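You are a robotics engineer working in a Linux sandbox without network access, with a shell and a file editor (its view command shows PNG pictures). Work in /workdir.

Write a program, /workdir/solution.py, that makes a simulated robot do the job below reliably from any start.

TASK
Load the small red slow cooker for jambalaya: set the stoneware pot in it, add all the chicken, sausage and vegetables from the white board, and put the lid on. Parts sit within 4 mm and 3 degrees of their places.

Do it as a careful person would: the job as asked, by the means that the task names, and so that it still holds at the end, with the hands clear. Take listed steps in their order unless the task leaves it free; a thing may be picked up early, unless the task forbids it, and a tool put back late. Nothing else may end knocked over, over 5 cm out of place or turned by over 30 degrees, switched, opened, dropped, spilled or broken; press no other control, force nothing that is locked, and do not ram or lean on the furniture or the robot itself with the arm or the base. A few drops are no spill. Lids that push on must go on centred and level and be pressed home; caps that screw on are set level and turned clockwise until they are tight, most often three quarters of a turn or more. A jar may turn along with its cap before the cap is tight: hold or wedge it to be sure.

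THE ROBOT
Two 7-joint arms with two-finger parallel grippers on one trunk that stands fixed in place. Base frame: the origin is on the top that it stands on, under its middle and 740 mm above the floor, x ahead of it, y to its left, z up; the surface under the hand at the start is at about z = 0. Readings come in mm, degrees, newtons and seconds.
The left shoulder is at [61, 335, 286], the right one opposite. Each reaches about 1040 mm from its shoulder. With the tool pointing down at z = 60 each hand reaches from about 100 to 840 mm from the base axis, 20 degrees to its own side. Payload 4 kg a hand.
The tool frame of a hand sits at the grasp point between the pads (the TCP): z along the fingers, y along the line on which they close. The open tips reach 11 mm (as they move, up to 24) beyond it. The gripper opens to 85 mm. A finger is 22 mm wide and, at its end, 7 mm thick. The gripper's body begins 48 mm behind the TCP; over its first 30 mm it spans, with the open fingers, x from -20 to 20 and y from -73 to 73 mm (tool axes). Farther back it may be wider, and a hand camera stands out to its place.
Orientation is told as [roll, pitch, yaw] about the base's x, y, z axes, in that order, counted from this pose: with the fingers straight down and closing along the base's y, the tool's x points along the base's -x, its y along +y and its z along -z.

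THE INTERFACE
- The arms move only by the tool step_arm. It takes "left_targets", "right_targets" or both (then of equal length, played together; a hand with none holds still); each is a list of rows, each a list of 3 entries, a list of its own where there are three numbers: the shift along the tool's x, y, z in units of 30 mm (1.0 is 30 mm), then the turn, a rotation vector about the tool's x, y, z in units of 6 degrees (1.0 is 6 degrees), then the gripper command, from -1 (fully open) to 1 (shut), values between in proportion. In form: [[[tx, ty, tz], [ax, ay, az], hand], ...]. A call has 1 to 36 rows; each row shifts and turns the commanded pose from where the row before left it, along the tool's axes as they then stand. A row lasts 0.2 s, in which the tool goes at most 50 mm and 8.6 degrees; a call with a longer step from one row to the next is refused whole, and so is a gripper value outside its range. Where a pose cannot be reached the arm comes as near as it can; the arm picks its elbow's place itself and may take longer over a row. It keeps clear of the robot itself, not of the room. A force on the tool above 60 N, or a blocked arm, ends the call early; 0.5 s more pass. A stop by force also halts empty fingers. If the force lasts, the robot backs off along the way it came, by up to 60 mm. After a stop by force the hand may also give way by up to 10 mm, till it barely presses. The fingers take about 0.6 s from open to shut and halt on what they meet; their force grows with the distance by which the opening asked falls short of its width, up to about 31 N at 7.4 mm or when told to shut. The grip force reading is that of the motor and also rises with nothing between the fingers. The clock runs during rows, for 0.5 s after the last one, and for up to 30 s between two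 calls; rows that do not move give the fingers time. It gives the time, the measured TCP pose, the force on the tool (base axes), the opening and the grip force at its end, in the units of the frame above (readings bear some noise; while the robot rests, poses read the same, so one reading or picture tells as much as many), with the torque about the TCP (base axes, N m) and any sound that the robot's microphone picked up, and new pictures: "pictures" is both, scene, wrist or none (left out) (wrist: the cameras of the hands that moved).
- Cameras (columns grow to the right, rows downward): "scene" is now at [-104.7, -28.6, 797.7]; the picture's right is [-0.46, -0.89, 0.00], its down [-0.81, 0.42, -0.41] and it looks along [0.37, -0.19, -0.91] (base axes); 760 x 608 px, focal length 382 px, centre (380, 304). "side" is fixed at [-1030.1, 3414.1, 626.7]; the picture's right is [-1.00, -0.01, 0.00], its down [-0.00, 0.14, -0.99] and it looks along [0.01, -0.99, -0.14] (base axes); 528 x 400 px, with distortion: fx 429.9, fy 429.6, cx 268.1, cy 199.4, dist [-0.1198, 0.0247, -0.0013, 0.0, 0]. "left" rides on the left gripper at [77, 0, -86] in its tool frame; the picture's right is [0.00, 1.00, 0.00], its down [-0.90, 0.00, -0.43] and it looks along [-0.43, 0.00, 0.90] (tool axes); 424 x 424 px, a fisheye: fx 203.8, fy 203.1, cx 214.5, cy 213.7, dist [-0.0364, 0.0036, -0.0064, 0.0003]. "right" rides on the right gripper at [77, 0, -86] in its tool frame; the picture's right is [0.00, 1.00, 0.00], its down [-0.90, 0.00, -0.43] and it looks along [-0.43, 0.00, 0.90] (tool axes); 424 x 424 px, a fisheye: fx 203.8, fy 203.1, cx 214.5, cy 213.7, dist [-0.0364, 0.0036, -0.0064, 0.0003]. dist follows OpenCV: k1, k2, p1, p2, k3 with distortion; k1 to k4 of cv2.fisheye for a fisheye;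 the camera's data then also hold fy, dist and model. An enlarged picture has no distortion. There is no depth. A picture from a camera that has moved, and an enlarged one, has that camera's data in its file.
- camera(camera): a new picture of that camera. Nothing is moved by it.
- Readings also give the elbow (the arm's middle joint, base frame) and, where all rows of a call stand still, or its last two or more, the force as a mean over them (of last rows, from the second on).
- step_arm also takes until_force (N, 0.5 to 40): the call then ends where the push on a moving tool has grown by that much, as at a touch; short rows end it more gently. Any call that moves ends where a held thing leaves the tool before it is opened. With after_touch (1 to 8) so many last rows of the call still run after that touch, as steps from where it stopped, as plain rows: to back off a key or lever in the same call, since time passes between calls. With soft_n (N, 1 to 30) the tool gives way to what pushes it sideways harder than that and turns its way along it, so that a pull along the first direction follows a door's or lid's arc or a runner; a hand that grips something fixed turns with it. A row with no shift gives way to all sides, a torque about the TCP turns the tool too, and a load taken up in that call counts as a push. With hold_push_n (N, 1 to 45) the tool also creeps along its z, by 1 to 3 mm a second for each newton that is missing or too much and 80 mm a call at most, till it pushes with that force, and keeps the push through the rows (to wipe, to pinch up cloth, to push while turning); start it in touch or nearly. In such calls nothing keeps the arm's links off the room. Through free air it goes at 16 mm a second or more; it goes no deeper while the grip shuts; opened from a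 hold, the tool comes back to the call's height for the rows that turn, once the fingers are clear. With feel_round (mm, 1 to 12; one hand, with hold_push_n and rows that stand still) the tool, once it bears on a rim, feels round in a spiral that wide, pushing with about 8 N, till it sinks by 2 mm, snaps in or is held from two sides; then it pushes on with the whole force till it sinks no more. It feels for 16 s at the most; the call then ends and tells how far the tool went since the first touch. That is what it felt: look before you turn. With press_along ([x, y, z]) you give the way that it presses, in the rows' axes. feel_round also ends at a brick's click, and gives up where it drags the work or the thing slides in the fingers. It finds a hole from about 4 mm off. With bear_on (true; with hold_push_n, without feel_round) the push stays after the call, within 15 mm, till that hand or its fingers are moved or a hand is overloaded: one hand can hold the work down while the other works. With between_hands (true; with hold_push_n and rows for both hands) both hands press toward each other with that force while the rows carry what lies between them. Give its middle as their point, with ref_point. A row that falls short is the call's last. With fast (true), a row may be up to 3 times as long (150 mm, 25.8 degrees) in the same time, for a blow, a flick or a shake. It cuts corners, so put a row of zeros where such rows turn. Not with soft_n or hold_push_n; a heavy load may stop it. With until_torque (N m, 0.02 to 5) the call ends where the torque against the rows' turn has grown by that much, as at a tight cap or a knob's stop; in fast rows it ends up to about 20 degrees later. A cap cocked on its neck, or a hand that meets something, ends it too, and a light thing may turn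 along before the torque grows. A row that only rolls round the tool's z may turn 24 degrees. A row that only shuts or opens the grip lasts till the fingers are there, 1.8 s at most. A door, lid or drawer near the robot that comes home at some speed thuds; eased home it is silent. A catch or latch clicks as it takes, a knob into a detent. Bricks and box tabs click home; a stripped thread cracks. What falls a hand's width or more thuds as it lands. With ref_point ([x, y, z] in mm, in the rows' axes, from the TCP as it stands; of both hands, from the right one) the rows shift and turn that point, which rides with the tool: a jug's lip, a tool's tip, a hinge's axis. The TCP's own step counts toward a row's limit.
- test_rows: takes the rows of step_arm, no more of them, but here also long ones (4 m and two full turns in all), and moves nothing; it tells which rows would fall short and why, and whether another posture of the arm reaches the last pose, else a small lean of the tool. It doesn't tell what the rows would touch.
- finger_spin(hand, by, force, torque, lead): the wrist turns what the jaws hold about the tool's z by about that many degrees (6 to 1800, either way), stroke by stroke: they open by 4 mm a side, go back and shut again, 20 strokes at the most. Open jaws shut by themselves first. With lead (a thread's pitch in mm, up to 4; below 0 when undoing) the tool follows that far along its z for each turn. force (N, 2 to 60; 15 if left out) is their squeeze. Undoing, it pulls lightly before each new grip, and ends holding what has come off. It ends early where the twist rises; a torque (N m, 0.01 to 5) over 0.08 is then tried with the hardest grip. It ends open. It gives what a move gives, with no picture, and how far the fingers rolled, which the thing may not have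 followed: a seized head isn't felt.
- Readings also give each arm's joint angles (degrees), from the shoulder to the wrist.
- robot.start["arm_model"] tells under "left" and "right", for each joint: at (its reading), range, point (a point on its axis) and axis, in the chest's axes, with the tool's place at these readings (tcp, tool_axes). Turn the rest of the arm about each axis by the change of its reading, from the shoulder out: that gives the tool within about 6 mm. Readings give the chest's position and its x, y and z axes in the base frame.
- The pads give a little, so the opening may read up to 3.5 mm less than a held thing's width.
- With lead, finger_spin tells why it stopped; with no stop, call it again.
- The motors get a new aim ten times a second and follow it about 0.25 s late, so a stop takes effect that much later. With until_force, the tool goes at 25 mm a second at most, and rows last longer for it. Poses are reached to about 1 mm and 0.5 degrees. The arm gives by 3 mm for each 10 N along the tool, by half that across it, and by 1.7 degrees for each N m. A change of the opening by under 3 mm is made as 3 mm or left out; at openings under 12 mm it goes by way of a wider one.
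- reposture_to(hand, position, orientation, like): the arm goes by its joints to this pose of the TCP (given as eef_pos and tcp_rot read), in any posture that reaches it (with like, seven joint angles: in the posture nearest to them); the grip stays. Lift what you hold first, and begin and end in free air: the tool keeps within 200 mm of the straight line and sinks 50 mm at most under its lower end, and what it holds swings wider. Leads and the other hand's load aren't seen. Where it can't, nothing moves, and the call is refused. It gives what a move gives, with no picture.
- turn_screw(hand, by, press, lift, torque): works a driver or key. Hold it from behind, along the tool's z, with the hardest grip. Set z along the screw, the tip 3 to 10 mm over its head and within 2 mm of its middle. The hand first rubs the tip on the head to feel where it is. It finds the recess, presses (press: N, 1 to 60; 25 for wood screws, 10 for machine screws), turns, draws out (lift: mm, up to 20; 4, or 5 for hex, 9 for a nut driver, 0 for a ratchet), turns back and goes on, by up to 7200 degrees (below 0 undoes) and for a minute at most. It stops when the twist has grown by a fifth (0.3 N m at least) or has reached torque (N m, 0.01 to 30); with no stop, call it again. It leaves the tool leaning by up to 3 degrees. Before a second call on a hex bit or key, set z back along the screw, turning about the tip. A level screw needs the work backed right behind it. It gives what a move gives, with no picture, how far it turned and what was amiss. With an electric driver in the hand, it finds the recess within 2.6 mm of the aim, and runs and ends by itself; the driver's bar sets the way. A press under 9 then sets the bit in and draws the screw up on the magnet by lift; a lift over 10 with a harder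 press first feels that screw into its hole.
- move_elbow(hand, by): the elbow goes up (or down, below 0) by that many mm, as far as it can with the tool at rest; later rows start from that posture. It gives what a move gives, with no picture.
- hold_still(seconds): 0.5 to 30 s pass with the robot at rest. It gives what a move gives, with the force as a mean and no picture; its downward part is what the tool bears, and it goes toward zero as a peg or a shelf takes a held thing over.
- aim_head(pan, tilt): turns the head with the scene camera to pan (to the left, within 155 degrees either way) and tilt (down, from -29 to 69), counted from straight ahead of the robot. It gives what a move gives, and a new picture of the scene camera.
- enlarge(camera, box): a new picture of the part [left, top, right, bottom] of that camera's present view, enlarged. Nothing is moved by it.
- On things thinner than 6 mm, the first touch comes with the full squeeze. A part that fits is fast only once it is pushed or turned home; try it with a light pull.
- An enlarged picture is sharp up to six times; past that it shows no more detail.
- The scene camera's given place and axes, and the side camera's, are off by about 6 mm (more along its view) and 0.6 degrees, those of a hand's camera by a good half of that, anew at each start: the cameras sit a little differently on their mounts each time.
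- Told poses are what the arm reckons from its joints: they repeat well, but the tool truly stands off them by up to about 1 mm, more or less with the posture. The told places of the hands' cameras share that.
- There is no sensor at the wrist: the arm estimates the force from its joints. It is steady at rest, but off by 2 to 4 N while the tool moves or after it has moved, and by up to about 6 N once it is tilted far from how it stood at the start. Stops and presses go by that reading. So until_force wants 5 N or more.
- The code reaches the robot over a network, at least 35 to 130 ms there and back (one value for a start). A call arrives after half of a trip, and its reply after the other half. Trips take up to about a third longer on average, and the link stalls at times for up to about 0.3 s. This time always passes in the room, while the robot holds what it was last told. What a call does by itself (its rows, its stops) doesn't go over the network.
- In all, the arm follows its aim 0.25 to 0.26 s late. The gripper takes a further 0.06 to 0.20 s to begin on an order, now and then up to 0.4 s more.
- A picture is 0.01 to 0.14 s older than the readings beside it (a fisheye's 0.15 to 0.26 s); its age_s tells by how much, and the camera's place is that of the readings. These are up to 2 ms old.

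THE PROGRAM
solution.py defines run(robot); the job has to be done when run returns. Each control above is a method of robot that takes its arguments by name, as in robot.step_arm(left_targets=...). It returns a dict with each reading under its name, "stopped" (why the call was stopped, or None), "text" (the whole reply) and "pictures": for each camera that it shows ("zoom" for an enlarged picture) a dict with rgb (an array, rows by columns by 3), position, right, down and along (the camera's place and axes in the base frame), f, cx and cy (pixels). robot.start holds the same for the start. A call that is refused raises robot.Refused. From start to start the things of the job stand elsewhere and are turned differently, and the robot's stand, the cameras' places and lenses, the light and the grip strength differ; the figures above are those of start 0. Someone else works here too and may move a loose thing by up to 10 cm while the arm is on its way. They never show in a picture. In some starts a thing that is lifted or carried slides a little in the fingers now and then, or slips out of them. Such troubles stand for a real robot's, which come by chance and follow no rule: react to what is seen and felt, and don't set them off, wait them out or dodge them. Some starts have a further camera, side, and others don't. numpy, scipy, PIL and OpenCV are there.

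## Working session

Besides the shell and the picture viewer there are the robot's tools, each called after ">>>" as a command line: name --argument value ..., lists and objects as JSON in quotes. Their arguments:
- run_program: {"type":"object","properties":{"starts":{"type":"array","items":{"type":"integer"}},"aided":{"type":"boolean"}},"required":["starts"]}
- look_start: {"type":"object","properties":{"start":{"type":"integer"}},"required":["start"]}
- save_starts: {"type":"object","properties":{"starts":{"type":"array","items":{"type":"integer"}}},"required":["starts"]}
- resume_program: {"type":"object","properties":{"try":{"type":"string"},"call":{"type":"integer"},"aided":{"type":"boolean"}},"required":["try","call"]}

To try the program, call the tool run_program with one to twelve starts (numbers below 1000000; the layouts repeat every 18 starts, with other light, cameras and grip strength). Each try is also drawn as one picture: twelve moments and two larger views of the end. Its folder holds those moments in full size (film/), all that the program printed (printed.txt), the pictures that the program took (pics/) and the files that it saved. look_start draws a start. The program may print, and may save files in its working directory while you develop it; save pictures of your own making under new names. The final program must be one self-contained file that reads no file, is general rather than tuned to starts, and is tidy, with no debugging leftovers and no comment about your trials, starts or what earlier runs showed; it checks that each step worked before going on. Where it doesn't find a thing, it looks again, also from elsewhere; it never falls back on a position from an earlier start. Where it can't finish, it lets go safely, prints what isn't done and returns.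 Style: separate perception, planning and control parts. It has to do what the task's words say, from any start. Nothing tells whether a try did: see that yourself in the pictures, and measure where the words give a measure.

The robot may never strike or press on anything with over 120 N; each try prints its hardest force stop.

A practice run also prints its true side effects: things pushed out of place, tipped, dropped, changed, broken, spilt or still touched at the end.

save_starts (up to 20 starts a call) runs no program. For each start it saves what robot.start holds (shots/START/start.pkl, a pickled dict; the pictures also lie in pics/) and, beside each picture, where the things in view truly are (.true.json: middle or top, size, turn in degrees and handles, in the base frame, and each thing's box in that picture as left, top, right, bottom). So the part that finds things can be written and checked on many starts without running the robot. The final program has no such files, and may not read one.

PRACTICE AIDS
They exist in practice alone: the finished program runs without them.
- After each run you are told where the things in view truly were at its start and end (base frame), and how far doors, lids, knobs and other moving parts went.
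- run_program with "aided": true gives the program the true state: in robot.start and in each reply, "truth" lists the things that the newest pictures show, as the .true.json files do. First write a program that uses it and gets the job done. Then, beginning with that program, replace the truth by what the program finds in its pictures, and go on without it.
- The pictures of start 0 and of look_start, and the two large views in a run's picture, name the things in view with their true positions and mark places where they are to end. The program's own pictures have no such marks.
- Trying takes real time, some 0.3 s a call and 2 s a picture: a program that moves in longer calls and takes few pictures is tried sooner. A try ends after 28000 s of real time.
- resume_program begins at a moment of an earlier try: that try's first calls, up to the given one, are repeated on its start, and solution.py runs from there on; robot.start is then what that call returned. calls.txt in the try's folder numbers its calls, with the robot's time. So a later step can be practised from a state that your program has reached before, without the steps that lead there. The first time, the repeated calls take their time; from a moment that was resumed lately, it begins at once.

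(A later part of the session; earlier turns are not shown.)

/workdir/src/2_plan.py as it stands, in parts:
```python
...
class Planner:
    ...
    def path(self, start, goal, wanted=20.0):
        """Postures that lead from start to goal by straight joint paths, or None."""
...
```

>>> run_program --starts '[216,217,218,219,220,221]'

```text
start 216: the program ran to its end; ended at 915 s after 586 calls; force stops 0; side effects: none; picture: runs/050_start216/film.png
truly, at the start (base frame, mm): small red slow cooker middle [306.0, -190.0, 59.0], turned -90.0 degrees; black stoneware pot middle [286.0, -476.0, 48.0], turned -84.0 degrees; chicken piece middle [333.0, 53.0, 20.0], turned -175.0 degrees; chicken piece middle [307.0, 1.0, 20.0], turned -146.0 degrees; tomato chunk middle [336.0, 107.0, 18.0], turned 9.0 degrees; tomato chunk middle [240.0, 5.0, 18.0], turned 173.0 degrees; celery piece middle [84.0, 42.0, 9.0], turned 159.0 degrees; celery piece middle [49.0, 135.0, 9.0], turned 154.0 degrees; bell pepper piece middle [221.0, 131.0, 17.0], turned 9.0 degrees; onion wedge middle [420.0, 147.0, 10.0], turned 121.0 degrees; sausage piece middle [151.0, 111.0, 17.0], turned 82.0 degrees; sausage piece middle [390.0, 207.0, 12.0], turned -101.0 degrees; sausage piece middle [244.0, 178.0, 20.0], turned -101.0 degrees; small glass lid middle [504.0, -46.0, 26.0], turned -95.0 degrees; shrimp platter leaflet middle [592.0, 285.0, 133.0], turned -90.0 degrees; jambalaya leaflet middle [561.0, -405.0, 133.0], turned -86.0 degrees
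truly, at the end (base frame, mm): small red slow cooker middle [306.0, -190.0, 59.0], turned -90.0 degrees; black stoneware pot middle [299.0, -189.0, 84.0], turned -90.0 degrees; chicken piece middle [321.0, -190.0, 54.0], turned -129.0 degrees; chicken piece middle [278.0, -189.0, 54.0], turned -179.0 degrees; tomato chunk middle [359.0, -192.0, 57.0], turned -154.0 degrees; tomato chunk middle [245.0, -159.0, 57.0], turned -1.0 degrees; celery piece middle [352.0, -154.0, 59.0], turned 112.0 degrees; celery piece middle [298.0, -146.0, 75.0], turned 90.0 degrees; bell pepper piece middle [322.0, -227.0, 74.0], turned -60.0 degrees; onion wedge middle [335.0, -214.0, 52.0], turned -2.0 degrees; sausage piece middle [281.0, -159.0, 54.0], turned 17.0 degrees; sausage piece middle [321.0, -153.0, 54.0], turned -42.0 degrees; sausage piece middle [299.0, -236.0, 54.0], turned 122.0 degrees; small glass lid middle [298.0, -190.0, 150.0], turned -95.0 degrees; jambalaya leaflet middle [561.0, -405.0, 133.0], turned -86.0 degrees; small cooker dial middle [177.0, -190.0, 49.0], turned to 0.0 degrees (shut 0.0, open 180.0)
truly, parts that move: small cooker dial turns from 0 (shut) to 180 (open) degrees: 0 at the start, 0 to 0 on the way, 0 at the end
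The cooker is loaded.

start 217: the program ran to its end; ended at 970 s after 592 calls; force stops 0; side effects: none; picture: runs/050_start217/film.png
truly, at the start (base frame, mm): small red slow cooker middle [356.0, -140.0, 59.0], turned -90.0 degrees; black stoneware pot middle [320.0, -481.0, 48.0], turned -138.0 degrees; chicken piece middle [358.0, 97.0, 20.0], turned 115.0 degrees; chicken piece middle [262.0, 32.0, 20.0], turned 78.0 degrees; tomato chunk middle [469.0, 212.0, 10.0], turned -81.0 degrees; tomato chunk middle [372.0, 170.0, 18.0], turned -26.0 degrees; celery piece middle [269.0, 108.0, 17.0], turned 108.0 degrees; celery piece middle [315.0, 300.0, 14.0], turned 143.0 degrees; bell pepper piece middle [144.0, 157.0, 9.0], turned -33.0 degrees; onion wedge middle [139.0, 90.0, 10.0], turned -171.0 degrees; sausage piece middle [159.0, 9.0, 12.0], turned 48.0 degrees; sausage piece middle [177.0, -172.0, 12.0], turned 61.0 degrees; sausage piece middle [102.0, 229.0, 12.0], turned -134.0 degrees; small glass lid middle [567.0, 5.0, 26.0], turned -99.0 degrees; cooked shrimp middle [449.0, 359.0, 16.0], turned -5.0 degrees; shrimp platter leaflet middle [642.0, 335.0, 133.0], turned -90.0 degrees
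truly, at the end (base frame, mm): small red slow cooker middle [356.0, -140.0, 59.0], turned -90.0 degrees; black stoneware pot middle [349.0, -141.0, 84.0], turned -90.0 degrees; chicken piece middle [372.0, -104.0, 54.0], turned 60.0 degrees; chicken piece middle [361.0, -160.0, 54.0], turned 27.0 degrees; tomato chunk middle [376.0, -198.0, 57.0], turned 165.0 degrees; tomato chunk middle [387.0, -159.0, 78.0], turned -21.0 degrees; celery piece middle [305.0, -128.0, 59.0], turned 31.0 degrees; celery piece middle [397.0, -179.0, 58.0], turned -78.0 degrees; bell pepper piece middle [329.0, -139.0, 51.0], turned -122.0 degrees; onion wedge middle [394.0, -145.0, 52.0], turned 146.0 degrees; sausage piece middle [312.0, -163.0, 54.0], turned -45.0 degrees; sausage piece middle [328.0, -103.0, 54.0], turned 134.0 degrees; sausage piece middle [348.0, -190.0, 56.0], turned -18.0 degrees; small glass lid middle [349.0, -143.0, 150.0], turned -99.0 degrees; cooked shrimp middle [269.0, 525.0, 16.0], turned -20.0 degrees; cooked shrimp middle [268.0, 442.0, 16.0], turned 20.0 degrees
truly, parts that move: small cooker dial turns from 0 (shut) to 180 (open) degrees: 0 at the start, 0 to 0 on the way, 0 at the end
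The cooker is loaded.

start 218: the program ran to its end; ended at 1013 s after 652 calls; force stops 0; side effects: none; picture: runs/050_start218/film.png
truly, at the start (base frame, mm): small red slow cooker middle [304.0, -391.0, 59.0], turned -83.0 degrees; black stoneware pot middle [242.0, -705.0, 48.0], turned -7.0 degrees; chicken piece middle [112.0, -51.0, 12.0], turned 10.0 degrees; chicken piece middle [110.0, -236.0, 12.0], turned 31.0 degrees; tomato chunk middle [475.0, -31.0, 10.0], turned -91.0 degrees; tomato chunk middle [372.0, -9.0, 18.0], turned 81.0 degrees; celery piece middle [44.0, -160.0, 9.0], turned -65.0 degrees; celery piece middle [370.0, -81.0, 17.0], turned 139.0 degrees; bell pepper piece middle [286.0, -155.0, 17.0], turned -51.0 degrees; onion wedge middle [308.0, -76.0, 18.0], turned 137.0 degrees; sausage piece middle [289.0, -12.0, 20.0], turned -147.0 degrees; sausage piece middle [157.0, 42.0, 12.0], turned -97.0 degrees; sausage piece middle [217.0, -93.0, 20.0], turned -65.0 degrees; small glass lid middle [555.0, -243.0, 26.0], turned -90.0 degrees; jambalaya leaflet middle [621.0, -619.0, 133.0], turned -90.0 degrees; small cooker dial middle [176.0, -408.0, 49.0], turned to 0.0 degrees (shut 0.0, open 180.0)
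truly, at the end (base frame, mm): small red slow cooker middle [304.0, -392.0, 59.0], turned -83.0 degrees; black stoneware pot middle [296.0, -392.0, 84.0], turned -83.0 degrees; chicken piece middle [306.0, -420.0, 54.0], turned -145.0 degrees; tomato chunk middle [339.0, -380.0, 79.0], turned 176.0 degrees; celery piece middle [321.0, -385.0, 54.0], turned -118.0 degrees; celery piece middle [333.0, -406.0, 73.0], turned -25.0 degrees; bell pepper piece middle [300.0, -366.0, 76.0], turned -112.0 degrees; onion wedge middle [297.0, -379.0, 51.0], turned 128.0 degrees; sausage piece middle [349.0, -425.0, 56.0], turned 75.0 degrees; small glass lid middle [295.0, -392.0, 150.0], turned -90.0 degrees; small cooker dial middle [176.0, -408.0, 49.0], turned to 0.0 degrees (shut 0.0, open 180.0); blue shrimp platter middle [368.0, 480.0, 12.0], turned -90.0 degrees
truly, parts that move: small cooker dial turns from 0 (shut) to 180 (open) degrees: 0 at the start, 0 to 0 on the way, 0 at the end
The cooker is loaded.

start 219: the program ran to its end; ended at 1041 s after 648 calls; force stops 0; side effects: none; picture: runs/050_start219/film.png
truly, at the start (base frame, mm): small red slow cooker middle [264.0, -250.0, 59.0], turned -86.0 degrees; black stoneware pot middle [265.0, -552.0, 48.0], turned -100.0 degrees; chicken piece middle [198.0, -63.0, 20.0], turned 152.0 degrees; chicken piece middle [334.0, 127.0, 20.0], turned -157.0 degrees; tomato chunk middle [274.0, 4.0, 18.0], turned 18.0 degrees; tomato chunk middle [423.0, 145.0, 10.0], turned -81.0 degrees; celery piece middle [187.0, 5.0, 17.0], turned 144.0 degrees; celery piece middle [252.0, 197.0, 13.0], turned -108.0 degrees; bell pepper piece middle [433.0, 85.0, 9.0], turned 118.0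 degrees; onion wedge middle [44.0, -142.0, 10.0], turned 40.0 degrees; sausage piece middle [108.0, 53.0, 12.0], turned -92.0 degrees; sausage piece middle [343.0, 18.0, 20.0], turned 120.0 degrees; sausage piece middle [317.0, 183.0, 17.0], turned 116.0 degrees; small glass lid middle [509.0, -95.0, 26.0], turned -81.0 degrees; jambalaya leaflet middle [579.0, -447.0, 133.0], turned -85.0 degrees; shrimp platter leaflet middle [592.0, 235.0, 133.0], turned -90.0 degrees
truly, at the end (base frame, mm): small red slow cooker middle [264.0, -250.0, 59.0], turned -86.0 degrees; black stoneware pot middle [256.0, -251.0, 84.0], turned -86.0 degrees; chicken piece middle [296.0, -229.0, 54.0], turned -150.0 degrees; chicken piece middle [247.0, -270.0, 54.0], turned -119.0 degrees; tomato chunk middle [236.0, -285.0, 80.0], turned 58.0 degrees; tomato chunk middle [279.0, -291.0, 52.0], turned 114.0 degrees; celery piece middle [286.0, -261.0, 56.0], turned -156.0 degrees; celery piece middle [225.0, -305.0, 58.0], turned -98.0 degrees; bell pepper piece middle [271.0, -209.0, 56.0], turned 86.0 degrees; onion wedge middle [249.0, -236.0, 52.0], turned 117.0 degrees; sausage piece middle [304.0, -280.0, 54.0], turned -117.0 degrees; sausage piece middle [213.0, -252.0, 54.0], turned 38.0 degrees; sausage piece middle [229.0, -203.0, 54.0], turned -37.0 degrees; small glass lid middle [256.0, -250.0, 150.0], turned -80.0 degrees; cooked shrimp middle [219.0, 425.0, 16.0], turned -20.0 degrees; blue shrimp platter middle [318.0, 630.0, 12.0], turned -90.0 degrees
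truly, parts that move: small cooker dial turns from 0 (shut) to 180 (open) degrees: 0 at the start, 0 to 0 on the way, 0 at the end
The cooker is loaded.

start 220: the program ran to its end; ended at 1014 s after 634 calls; force stops 0; side effects: none; picture: runs/050_start220/film.png
truly, at the start (base frame, mm): small red slow cooker middle [356.0, -290.0, 59.0], turned -90.0 degrees; black stoneware pot middle [368.0, -611.0, 48.0], turned 26.0 degrees; chicken piece middle [505.0, 79.0, 12.0], turned -125.0 degrees; chicken piece middle [75.0, 91.0, 12.0], turned 89.0 degrees; tomato chunk middle [130.0, 200.0, 10.0], turned 83.0 degrees; tomato chunk middle [105.0, -101.0, 10.0], turned -60.0 degrees; celery piece middle [318.0, 143.0, 9.0], turned 97.0 degrees; celery piece middle [172.0, -258.0, 9.0], turned -1.0 degrees; bell pepper piece middle [178.0, -68.0, 9.0], turned -2.0 degrees; onion wedge middle [372.0, -27.0, 18.0], turned 30.0 degrees; sausage piece middle [294.0, -50.0, 20.0], turned 90.0 degrees; sausage piece middle [412.0, 115.0, 16.0], turned 128.0 degrees; sausage piece middle [294.0, 0.0, 20.0], turned 64.0 degrees; small glass lid middle [548.0, -149.0, 26.0], turned -100.0 degrees; small cooker dial middle [227.0, -290.0, 49.0], turned to 0.0 degrees (shut 0.0, open 180.0); jambalaya leaflet middle [642.0, -490.0, 133.0], turned -90.0 degrees
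truly, at the end (base frame, mm): small red slow cooker middle [356.0, -290.0, 59.0], turned -90.0 degrees; black stoneware pot middle [349.0, -291.0, 84.0], turned 89.0 degrees; chicken piece middle [387.0, -318.0, 54.0], turned 151.0 degrees; chicken piece middle [326.0, -291.0, 54.0], turned -13.0 degrees; tomato chunk middle [413.0, -294.0, 57.0], turned 154.0 degrees; celery piece middle [356.0, -306.0, 51.0], turned 64.0 degrees; celery piece middle [359.0, -261.0, 83.0], turned 1.0 degrees; bell pepper piece middle [353.0, -259.0, 58.0], turned -52.0 degrees; onion wedge middle [360.0, -231.0, 51.0], turned -77.0 degrees; sausage piece middle [387.0, -269.0, 54.0], turned 67.0 degrees; sausage piece middle [323.0, -246.0, 54.0], turned 50.0 degrees; sausage piece middle [328.0, -329.0, 54.0], turned -14.0 degrees; small glass lid middle [350.0, -292.0, 150.0], turned -100.0 degrees; small cooker dial middle [227.0, -290.0, 49.0], turned to 0.0 degrees (shut 0.0, open 180.0); blue shrimp platter middle [368.0, 580.0, 12.0], turned -90.0 degrees
truly, parts that move: small cooker dial turns from 0 (shut) to 180 (open) degrees: 0 at the start, 0 to 0 on the way, 0 at the end
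The cooker is loaded.

start 221: the program ran to its end; ended at 1132 s after 720 calls; force stops 0; side effects: none; picture: runs/050_start221/film.png
truly, at the start (base frame, mm): small red slow cooker middle [355.0, -290.0, 59.0], turned -90.0 degrees; black stoneware pot middle [315.0, -614.0, 48.0], turned 31.0 degrees; chicken piece middle [57.0, 84.0, 12.0], turned -43.0 degrees; chicken piece middle [391.0, -87.0, 20.0], turned 104.0 degrees; tomato chunk middle [126.0, -92.0, 10.0], turned -82.0 degrees; tomato chunk middle [221.0, 86.0, 18.0], turned 12.0 degrees; celery piece middle [351.0, 103.0, 17.0], turned -122.0 degrees; celery piece middle [471.0, 21.0, 9.0], turned -62.0 degrees; bell pepper piece middle [233.0, 154.0, 14.0], turned -68.0 degrees; onion wedge middle [282.0, -71.0, 18.0], turned 56.0 degrees; sausage piece middle [114.0, -192.0, 12.0], turned 169.0 degrees; sausage piece middle [444.0, 96.0, 12.0], turned 12.0 degrees; sausage piece middle [52.0, -83.0, 12.0], turned -147.0 degrees; small glass lid middle [548.0, -142.0, 26.0], turned -95.0 degrees; jambalaya leaflet middle [642.0, -476.0, 133.0], turned -90.0 degrees; shrimp platter leaflet middle [642.0, 185.0, 133.0], turned -90.0 degrees
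truly, at the end (base frame, mm): small red slow cooker middle [355.0, -290.0, 59.0], turned -90.0 degrees; black stoneware pot middle [347.0, -291.0, 84.0], turned 90.0 degrees; chicken piece middle [343.0, -305.0, 54.0], turned -74.0 degrees; chicken piece middle [356.0, -273.0, 54.0], turned 59.0 degrees; tomato chunk middle [315.0, -344.0, 57.0], turned 52.0 degrees; tomato chunk middle [374.0, -232.0, 57.0], turned 33.0 degrees; celery piece middle [337.0, -281.0, 75.0], turned -155.0 degrees; celery piece middle [320.0, -248.0, 60.0], turned -36.0 degrees; onion wedge middle [396.0, -256.0, 57.0], turned -126.0 degrees; sausage piece middle [400.0, -290.0, 54.0], turned 85.0 degrees; sausage piece middle [369.0, -330.0, 54.0], turned 39.0 degrees; sausage piece middle [311.0, -271.0, 54.0], turned -83.0 degrees; small glass lid middle [346.0, -291.0, 150.0], turned -95.0 degrees; blue shrimp platter middle [368.0, 580.0, 12.0], turned -90.0 degrees
truly, parts that move: small cooker dial turns from 0 (shut) to 180 (open) degrees: 0 at the start, 0 to 0 on the way, 0 at the end
1 piece(s) of the recipe were not seen going in, and none is seen left outside.
The cooker is loaded.
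```

View /workdir/runs/050_start221/film.png

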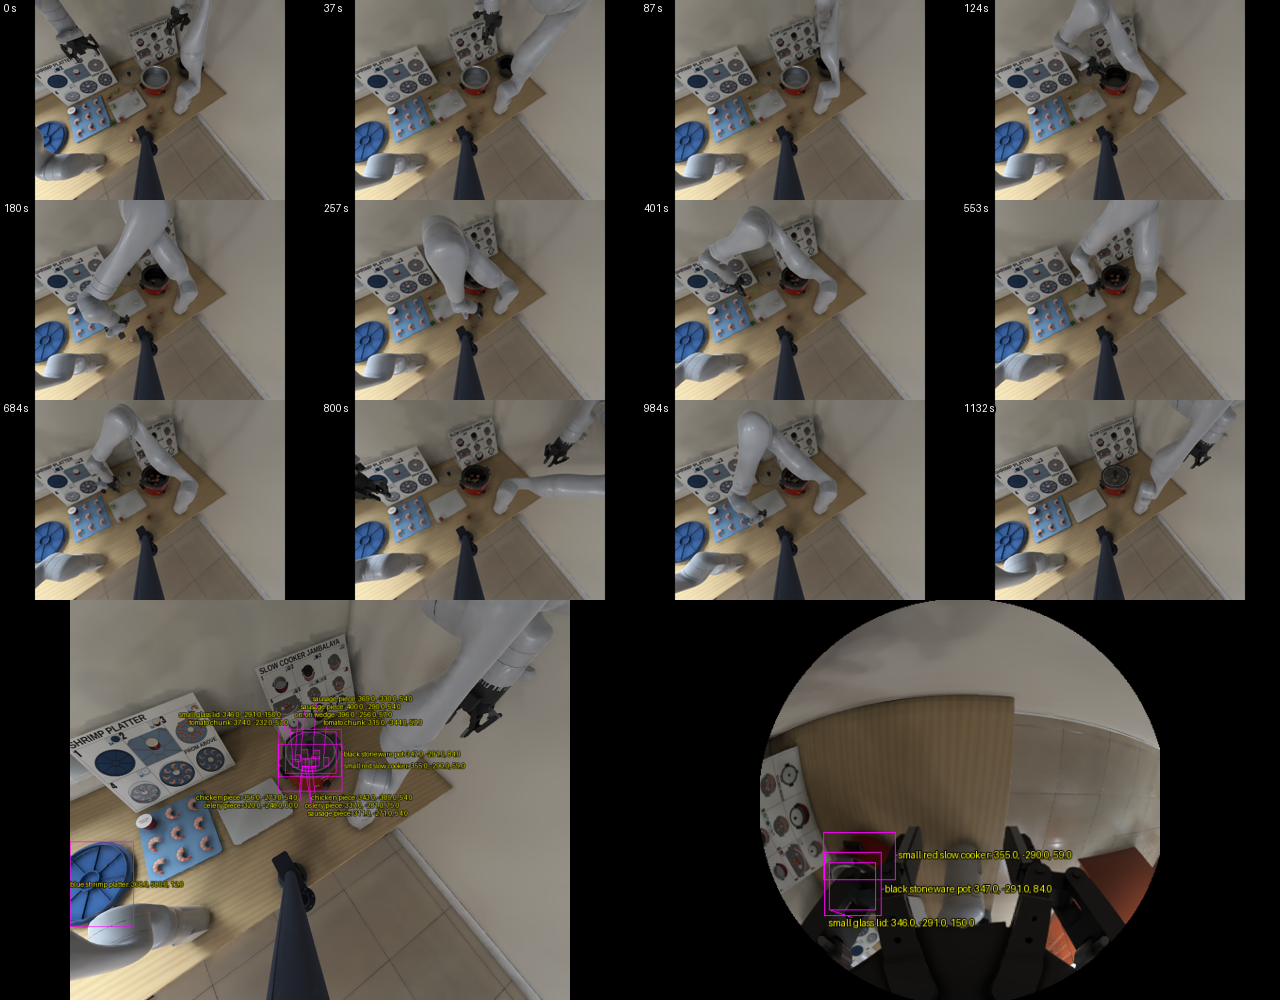

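```bash
cd /workdir && ls runs/050_start221 runs/050_start221/film; ls runs/050_start221/pics | grep png | tail -30 | tr '\n' ' '; grep -n -i "left the tool\|thud\|stopped" runs/050_start221/calls.txt | head -20; head -5 runs/050_start221/calls.txt | cut -c1-200; cat pic.py; cat mont.py
```

```text
runs/050_start221:
calls.txt
film
film.png
pics
printed.txt
solution.py

runs/050_start221/film:
00_0s.png
01_37s.png
02_87s.png
03_124s.png
04_180s.png
05_257s.png
06_401s.png
07_553s.png
08_684s.png
09_800s.png
10_984s.png
11_1132s.png
604_left.png 608_right.png 611_right.png 614_right.png 617_right.png 620_right.png 624_right.png 627_right.png 630_right.png 634_right.png 670_right.png 678_right.png 682_right.png 712_right.png 722_left.png 725_left.png 728_left.png 731_left.png 737_right.png 740_right.png 743_right.png 746_right.png 749_right.png 752_right.png 756_right.png 759_right.png 762_right.png 766_right.png 772_right.png 778_right.png 1 3.5 s step_arm
2 6.7 s step_arm
3 7.8 s hold_still
4 7.8 s camera
5 10.0 s step_arm
import sys,glob,os,re
# pic.py rundir call [n]: the last n hand pictures taken before that call
d,c=sys.argv[1],int(sys.argv[2]);n=int(sys.argv[3]) if len(sys.argv)>3 else 1
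calls=[l.split() for l in open(d+'/calls.txt')];k=sum(1 for x in calls if x[3]=='camera' and int(x[0])<=c)
fs=[f for f in sorted(glob.glob(d+'/pics/*.png'),key=lambda f:int(os.path.basename(f).split('_')[0])) if not os.path.basename(f).startswith('000')]
print(*fs[max(k-n,0):k])
import sys,cv2,numpy as np,os
out=sys.argv[1]; cols=int(sys.argv[2]); sc=float(sys.argv[3]); G=float(os.environ.get('G',1))
ims=[cv2.imread(f) for f in sys.argv[4:]]
ims=[cv2.resize(i,None,fx=sc,fy=sc,interpolation=cv2.INTER_CUBIC if sc>1 else cv2.INTER_AREA) for i in ims]
ims=[(255*(i/255.)**(1/G)).astype(np.uint8) for i in ims]
h=max(i.shape[0] for i in ims); w=max(i.shape[1] for i in ims)
rows=(len(ims)+cols-1)//cols
M=np.zeros((rows*h,cols*w,3),np.uint8)
for k,i in enumerate(ims):
    r,c=divmod(k,cols); M[r*h:r*h+i.shape[0],c*w:c*w+i.shape[1]]=i
    if os.environ.get('L'): cv2.putText(M,'/'.join(sys.argv[4+k].replace('/pics','').split('/')[-2:])[:-4],(c*w+3,r*h+12),0,.4,(0,255,255))
cv2.imwrite(out,M)
```

```bash
cd /workdir && cat > potview.py <<'E'
import sys,glob,os,json,cv2,numpy as np
# potview.py out rundirs: enlarged last view into the open pot (6th-last or so hand picture)
ims=[]
for d in sys.argv[2:]:
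    fs=[f for f in sorted(glob.glob(d+'/pics/*.png'),key=lambda f:int(os.path.basename(f).split('_')[0])) if not os.path.basename(f).startswith('000')]
    f=fs[-int(os.environ.get('K',5))]
    im=cv2.imread(f)[120:300,125:305]
    im=cv2.resize(im,None,fx=2.4,fy=2.4,interpolation=cv2.INTER_CUBIC)
    im=(255*(im/255.)**(1/1.6)).astype(np.uint8)
    cv2.putText(im,os.path.basename(d)+' '+os.path.basename(f),(3,14),0,.45,(0,255,255));ims.append(im)
while len(ims)%3: ims.append(ims[0]*0)
cv2.imwrite(sys.argv[1],np.vstack([np.hstack(ims[i:i+3]) for i in range(0,len(ims),3)]))
E
python potview.py pv.png runs/050_start218 runs/050_start220 runs/050_start221
```

```text
(no output)
```

View /workdir/pv.png

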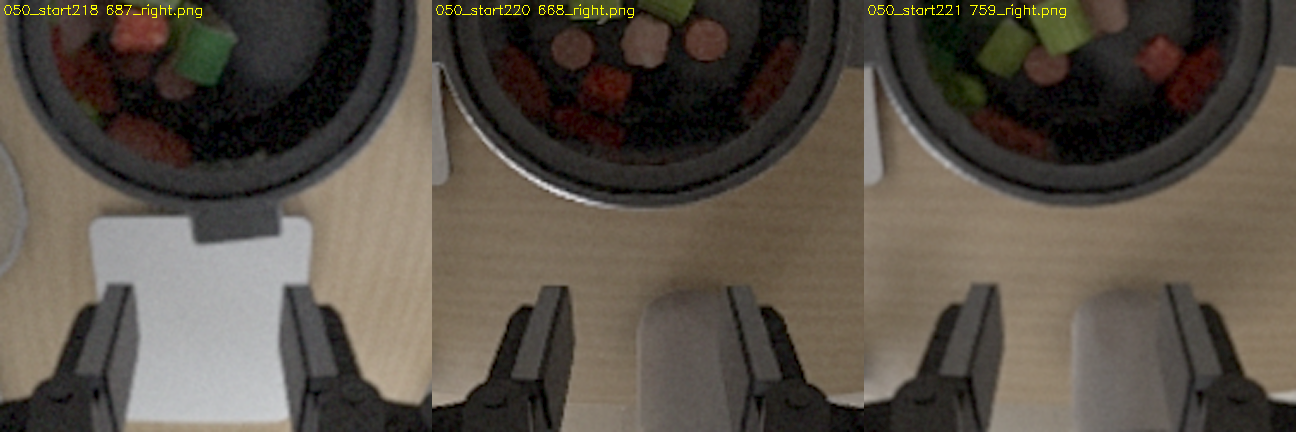

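```bash
cd /workdir && sed -i 's/\[120:300,125:305\]/[40:220,125:305]/' potview.py && python potview.py pv.png runs/050_start218 runs/050_start220 runs/050_start221
```

```text
(no output)
```

View /workdir/pv.png

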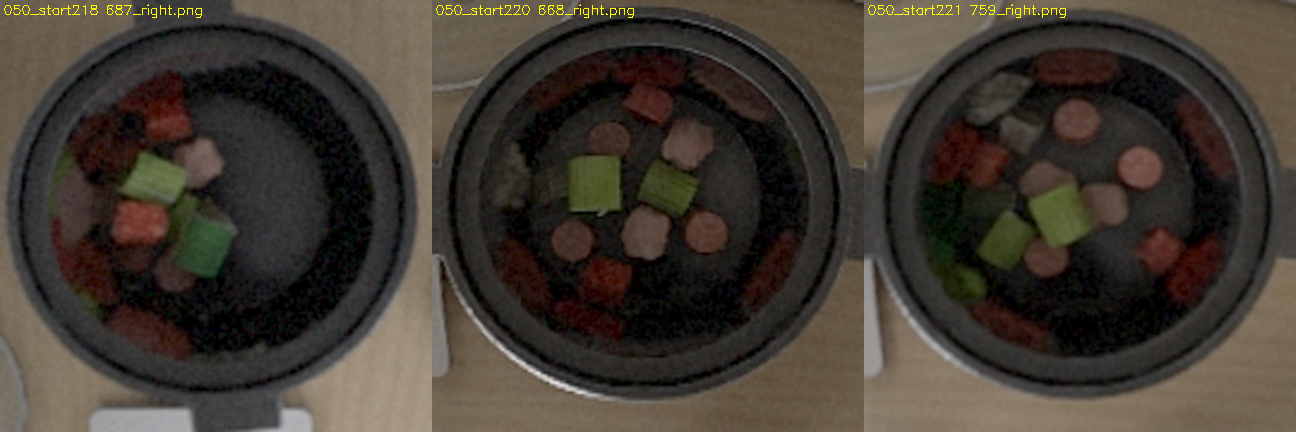

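>>> run_program --starts '[222,223,224,225,226,227]'

```text
start 222: the program ran to its end; ended at 973 s after 579 calls; force stops 0; side effects: none; picture: runs/051_start222/film.png
truly, at the start (base frame, mm): small red slow cooker middle [306.0, -240.0, 59.0], turned -90.0 degrees; black stoneware pot middle [263.0, -520.0, 48.0], turned 11.0 degrees; chicken piece middle [165.0, 113.0, 20.0], turned -58.0 degrees; chicken piece middle [417.0, 168.0, 12.0], turned 123.0 degrees; tomato chunk middle [300.0, -74.0, 18.0], turned 97.0 degrees; tomato chunk middle [92.0, -33.0, 10.0], turned 65.0 degrees; celery piece middle [232.0, -53.0, 17.0], turned 49.0 degrees; celery piece middle [98.0, 196.0, 9.0], turned 39.0 degrees; bell pepper piece middle [449.0, 106.0, 9.0], turned 134.0 degrees; onion wedge middle [103.0, 25.0, 10.0], turned -88.0 degrees; sausage piece middle [241.0, 6.0, 20.0], turned -115.0 degrees; sausage piece middle [93.0, -147.0, 12.0], turned -33.0 degrees; sausage piece middle [8.0, 120.0, 12.0], turned 89.0 degrees; small glass lid middle [541.0, -111.0, 26.0], turned -87.0 degrees; jambalaya leaflet middle [586.0, -452.0, 133.0], turned -94.0 degrees; shrimp platter leaflet middle [592.0, 235.0, 133.0], turned -90.0 degrees
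truly, at the end (base frame, mm): small red slow cooker middle [306.0, -240.0, 59.0], turned -90.0 degrees; black stoneware pot middle [297.0, -240.0, 84.0], turned 90.0 degrees; chicken piece middle [319.0, -203.0, 54.0], turned -120.0 degrees; chicken piece middle [309.0, -261.0, 54.0], turned 87.0 degrees; tomato chunk middle [265.0, -199.0, 63.0], turned 139.0 degrees; tomato chunk middle [298.0, -192.0, 78.0], turned -176.0 degrees; celery piece middle [336.0, -218.0, 75.0], turned 30.0 degrees; celery piece middle [246.0, -214.0, 52.0], turned -73.0 degrees; bell pepper piece middle [325.0, -301.0, 58.0], turned 4.0 degrees; onion wedge middle [339.0, -266.0, 52.0], turned -160.0 degrees; sausage piece middle [286.0, -222.0, 54.0], turned -149.0 degrees; sausage piece middle [348.0, -240.0, 54.0], turned -102.0 degrees; small glass lid middle [298.0, -240.0, 150.0], turned -87.0 degrees; cooked shrimp middle [219.0, 425.0, 16.0], turned -20.0 degrees; blue shrimp platter middle [318.0, 630.0, 12.0], turned -90.0 degrees; jambalaya leaflet middle [586.0, -452.0, 133.0], turned -94.0 degrees
truly, parts that move: small cooker dial turns from 0 (shut) to 180 (open) degrees: 0 at the start, 0 to 0 on the way, 0 at the end
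The cooker is loaded.

start 223: the program ran to its end; ended at 972 s after 588 calls; force stops 0; side effects: none; picture: runs/051_start223/film.png
truly, at the start (base frame, mm): small red slow cooker middle [356.0, -190.0, 59.0], turned -90.0 degrees; black stoneware pot middle [264.0, -494.0, 48.0], turned 106.0 degrees; chicken piece middle [248.0, 259.0, 17.0], turned -91.0 degrees; chicken piece middle [379.0, 82.0, 20.0], turned 100.0 degrees; tomato chunk middle [504.0, 150.0, 10.0], turned -42.0 degrees; tomato chunk middle [130.0, -141.0, 10.0], turned -179.0 degrees; celery piece middle [387.0, 242.0, 13.0], turned -156.0 degrees; celery piece middle [296.0, 201.0, 17.0], turned -107.0 degrees; bell pepper piece middle [154.0, 35.0, 9.0], turned -114.0 degrees; onion wedge middle [245.0, 130.0, 18.0], turned 126.0 degrees; sausage piece middle [119.0, 207.0, 12.0], turned 13.0 degrees; sausage piece middle [83.0, 28.0, 12.0], turned -48.0 degrees; sausage piece middle [185.0, 36.0, 14.0], turned -93.0 degrees; small glass lid middle [539.0, -57.0, 26.0], turned -92.0 degrees; jambalaya leaflet middle [616.0, -400.0, 133.0], turned -96.0 degrees; small cooker dial middle [227.0, -190.0, 49.0], turned to 0.0 degrees (shut 0.0, open 180.0)
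truly, at the end (base frame, mm): small red slow cooker middle [356.0, -190.0, 59.0], turned -90.0 degrees; black stoneware pot middle [348.0, -189.0, 84.0], turned 91.0 degrees; chicken piece middle [392.0, -215.0, 54.0], turned 151.0 degrees; chicken piece middle [325.0, -228.0, 54.0], turned 62.0 degrees; tomato chunk middle [294.0, -220.0, 56.0], turned -38.0 degrees; tomato chunk middle [411.0, -186.0, 56.0], turned 57.0 degrees; celery piece middle [364.0, -185.0, 73.0], turned 66.0 degrees; celery piece middle [356.0, -229.0, 60.0], turned 176.0 degrees; bell pepper piece middle [348.0, -143.0, 78.0], turned 90.0 degrees; onion wedge middle [347.0, -192.0, 52.0], turned 25.0 degrees; sausage piece middle [390.0, -165.0, 54.0], turned 40.0 degrees; sausage piece middle [319.0, -171.0, 54.0], turned -109.0 degrees; sausage piece middle [348.0, -145.0, 56.0], turned 180.0 degrees; small glass lid middle [349.0, -189.0, 150.0], turned -92.0 degrees; cooked shrimp middle [258.0, 481.0, 16.0], turned -21.0 degrees; jambalaya leaflet middle [616.0, -400.0, 133.0], turned -96.0 degrees
truly, parts that move: small cooker dial turns from 0 (shut) to 180 (open) degrees: 0 at the start, 0 to 0 on the way, 0 at the end
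The cooker is loaded.

start 224: the program ran to its end; ended at 1063 s after 664 calls; force stops 0; side effects: none; picture: runs/051_start224/film.png
truly, at the start (base frame, mm): small red slow cooker middle [356.0, -290.0, 59.0], turned -90.0 degrees; black stoneware pot middle [217.0, -573.0, 48.0], turned -170.0 degrees; chicken piece middle [467.0, 14.0, 12.0], turned 139.0 degrees; chicken piece middle [137.0, -130.0, 12.0], turned 5.0 degrees; tomato chunk middle [462.0, 94.0, 10.0], turned -177.0 degrees; tomato chunk middle [392.0, -59.0, 18.0], turned -89.0 degrees; celery piece middle [363.0, 83.0, 17.0], turned 4.0 degrees; celery piece middle [146.0, 130.0, 9.0], turned 53.0 degrees; bell pepper piece middle [124.0, -53.0, 9.0], turned -143.0 degrees; onion wedge middle [143.0, -195.0, 10.0], turned 98.0 degrees; sausage piece middle [214.0, 51.0, 20.0], turned -96.0 degrees; sausage piece middle [357.0, 27.0, 20.0], turned -28.0 degrees; sausage piece middle [195.0, -252.0, 12.0], turned 69.0 degrees; small glass lid middle [574.0, -150.0, 26.0], turned -95.0 degrees; jambalaya leaflet middle [605.0, -487.0, 133.0], turned -93.0 degrees; shrimp platter leaflet middle [642.0, 185.0, 133.0], turned -90.0 degrees
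truly, at the end (base frame, mm): small red slow cooker middle [356.0, -290.0, 59.0], turned -90.0 degrees; black stoneware pot middle [348.0, -290.0, 84.0], turned 90.0 degrees; chicken piece middle [327.0, -253.0, 54.0], turned 120.0 degrees; tomato chunk middle [365.0, -301.0, 57.0], turned -133.0 degrees; tomato chunk middle [349.0, -250.0, 80.0], turned -91.0 degrees; celery piece middle [329.0, -330.0, 72.0], turned -126.0 degrees; celery piece middle [354.0, -230.0, 58.0], turned 33.0 degrees; bell pepper piece middle [340.0, -312.0, 51.0], turned 123.0 degrees; onion wedge middle [320.0, -329.0, 52.0], turned -92.0 degrees; sausage piece middle [392.0, -290.0, 54.0], turned 163.0 degrees; sausage piece middle [371.0, -328.0, 54.0], turned -143.0 degrees; sausage piece middle [318.0, -285.0, 54.0], turned 95.0 degrees; small glass lid middle [347.0, -290.0, 150.0], turned -94.0 degrees; small cooker dial middle [227.0, -290.0, 49.0], turned to 0.0 degrees (shut 0.0, open 180.0); blue shrimp platter middle [368.0, 580.0, 12.0], turned -90.0 degrees
truly, parts that move: small cooker dial turns from 0 (shut) to 180 (open) degrees: 0 at the start, 0 to 0 on the way, 0 at the end
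The cooker is loaded.

start 225: the program ran to its end; ended at 895 s after 566 calls; force stops 0; side effects: none; picture: runs/051_start225/film.png
truly, at the start (base frame, mm): small red slow cooker middle [356.0, -190.0, 59.0], turned -90.0 degrees; black stoneware pot middle [271.0, -484.0, 48.0], turned -89.0 degrees; chicken piece middle [270.0, 165.0, 20.0], turned 152.0 degrees; chicken piece middle [170.0, 266.0, 12.0], turned 129.0 degrees; tomato chunk middle [505.0, 89.0, 10.0], turned -83.0 degrees; tomato chunk middle [447.0, 15.0, 10.0], turned -108.0 degrees; celery piece middle [251.0, -14.0, 17.0], turned 28.0 degrees; celery piece middle [483.0, 179.0, 9.0], turned -97.0 degrees; bell pepper piece middle [154.0, 40.0, 9.0], turned -105.0 degrees; onion wedge middle [153.0, -48.0, 10.0], turned -116.0 degrees; sausage piece middle [221.0, 74.0, 20.0], turned 10.0 degrees; sausage piece middle [379.0, 241.0, 12.0], turned -89.0 degrees; sausage piece middle [150.0, -118.0, 12.0], turned 20.0 degrees; small glass lid middle [587.0, -60.0, 26.0], turned -88.0 degrees; shrimp platter leaflet middle [642.0, 285.0, 133.0], turned -90.0 degrees; small cooker dial middle [227.0, -190.0, 49.0], turned to 0.0 degrees (shut 0.0, open 180.0)
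truly, at the end (base frame, mm): small red slow cooker middle [356.0, -190.0, 59.0], turned -90.0 degrees; black stoneware pot middle [348.0, -191.0, 84.0], turned -91.0 degrees; chicken piece middle [390.0, -212.0, 54.0], turned 151.0 degrees; chicken piece middle [331.0, -220.0, 54.0], turned 60.0 degrees; tomato chunk middle [369.0, -151.0, 52.0], turned -115.0 degrees; tomato chunk middle [390.0, -216.0, 77.0], turned -130.0 degrees; celery piece middle [364.0, -189.0, 59.0], turned -32.0 degrees; celery piece middle [408.0, -188.0, 64.0], turned 174.0 degrees; bell pepper piece middle [357.0, -229.0, 60.0], turned -129.0 degrees; onion wedge middle [374.0, -250.0, 51.0], turned -164.0 degrees; sausage piece middle [306.0, -192.0, 54.0], turned -78.0 degrees; sausage piece middle [338.0, -171.0, 54.0], turned 153.0 degrees; sausage piece middle [395.0, -164.0, 54.0], turned -42.0 degrees; small glass lid middle [350.0, -190.0, 150.0], turned -88.0 degrees; cooked shrimp middle [269.0, 475.0, 16.0], turned -20.0 degrees; small cooker dial middle [227.0, -190.0, 49.0], turned to 0.0 degrees (shut 0.0, open 180.0)
truly, parts that move: small cooker dial turns from 0 (shut) to 180 (open) degrees: 0 at the start, 0 to 0 on the way, 0 at the end
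The cooker is loaded.

start 226: the program ran to its end; ended at 1111 s after 679 calls; force stops 0; side effects: none; picture: runs/051_start226/film.png
truly, at the start (base frame, mm): small red slow cooker middle [356.0, -290.0, 59.0], turned -90.0 degrees; black stoneware pot middle [186.0, -590.0, 48.0], turned -92.0 degrees; chicken piece middle [110.0, -48.0, 12.0], turned 113.0 degrees; chicken piece middle [484.0, 0.0, 12.0], turned 135.0 degrees; tomato chunk middle [445.0, -78.0, 10.0], turned 88.0 degrees; tomato chunk middle [231.0, -18.0, 18.0], turned 2.0 degrees; celery piece middle [394.0, 134.0, 13.0], turned 156.0 degrees; celery piece middle [271.0, 34.0, 17.0], turned 145.0 degrees; bell pepper piece middle [478.0, 64.0, 9.0], turned -5.0 degrees; onion wedge middle [298.0, -59.0, 18.0], turned 9.0 degrees; sausage piece middle [287.0, 97.0, 20.0], turned -34.0 degrees; sausage piece middle [106.0, 96.0, 12.0], turned -124.0 degrees; sausage piece middle [450.0, 119.0, 12.0], turned -43.0 degrees; small glass lid middle [571.0, -150.0, 26.0], turned -99.0 degrees; shrimp platter leaflet middle [642.0, 185.0, 133.0], turned -90.0 degrees; cooked shrimp middle [449.0, 209.0, 16.0], turned -5.0 degrees
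truly, at the end (base frame, mm): small red slow cooker middle [356.0, -290.0, 59.0], turned -90.0 degrees; black stoneware pot middle [348.0, -290.0, 84.0], turned -90.0 degrees; chicken piece middle [380.0, -290.0, 54.0], turned 90.0 degrees; chicken piece middle [338.0, -272.0, 54.0], turned 151.0 degrees; tomato chunk middle [393.0, -314.0, 69.0], turned 61.0 degrees; sausage piece middle [369.0, -252.0, 54.0], turned -64.0 degrees; small glass lid middle [349.0, -289.0, 150.0], turned -98.0 degrees; blue shrimp platter middle [368.0, 580.0, 12.0], turned -90.0 degrees
truly, parts that move: small cooker dial turns from 0 (shut) to 180 (open) degrees: 0 at the start, 0 to 0 on the way, 0 at the end
The cooker is loaded.

start 227: the program ran to its end; ended at 948 s after 588 calls; force stops 0; side effects: none; picture: runs/051_start227/film.png
truly, at the start (base frame, mm): small red slow cooker middle [300.0, -284.0, 59.0], turned -88.0 degrees; black stoneware pot middle [320.0, -592.0, 48.0], turned 9.0 degrees; chicken piece middle [177.0, -20.0, 20.0], turned -36.0 degrees; chicken piece middle [90.0, -160.0, 12.0], turned 8.0 degrees; tomato chunk middle [284.0, 2.0, 18.0], turned -97.0 degrees; tomato chunk middle [78.0, 105.0, 10.0], turned 113.0 degrees; celery piece middle [179.0, 107.0, 17.0], turned -8.0 degrees; celery piece middle [403.0, 116.0, 9.0], turned -156.0 degrees; bell pepper piece middle [240.0, 115.0, 17.0], turned -38.0 degrees; onion wedge middle [225.0, 51.0, 18.0], turned 172.0 degrees; sausage piece middle [3.0, 93.0, 12.0], turned 44.0 degrees; sausage piece middle [96.0, -36.0, 12.0], turned 49.0 degrees; sausage piece middle [425.0, 22.0, 12.0], turned 144.0 degrees; small glass lid middle [523.0, -157.0, 26.0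], turned -90.0 degrees; shrimp platter leaflet middle [592.0, 185.0, 133.0], turned -90.0 degrees; small cooker dial middle [172.0, -289.0, 49.0], turned to 0.0 degrees (shut 0.0, open 180.0)
truly, at the end (base frame, mm): small red slow cooker middle [300.0, -284.0, 59.0], turned -88.0 degrees; black stoneware pot middle [293.0, -285.0, 84.0], turned -88.0 degrees; chicken piece middle [315.0, -324.0, 54.0], turned -151.0 degrees; chicken piece middle [296.0, -272.0, 54.0], turned -152.0 degrees; tomato chunk middle [349.0, -316.0, 60.0], turned 130.0 degrees; tomato chunk middle [261.0, -309.0, 52.0], turned -169.0 degrees; celery piece middle [322.0, -285.0, 59.0], turned -109.0 degrees; celery piece middle [349.0, -260.0, 73.0], turned -159.0 degrees; bell pepper piece middle [312.0, -248.0, 78.0], turned -112.0 degrees; onion wedge middle [311.0, -226.0, 59.0], turned 48.0 degrees; sausage piece middle [334.0, -243.0, 56.0], turned -95.0 degrees; sausage piece middle [348.0, -286.0, 54.0], turned 53.0 degrees; sausage piece middle [289.0, -241.0, 54.0], turned 149.0 degrees; small glass lid middle [292.0, -286.0, 150.0], turned -90.0 degrees; blue shrimp platter middle [318.0, 580.0, 12.0], turned -90.0 degrees; cooked shrimp middle [219.0, 375.0, 16.0], turned -20.0 degrees
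truly, parts that move: small cooker dial turns from 0 (shut) to 180 (open) degrees: 0 at the start, 0 to 0 on the way, 0 at the end
The cooker is loaded.
```

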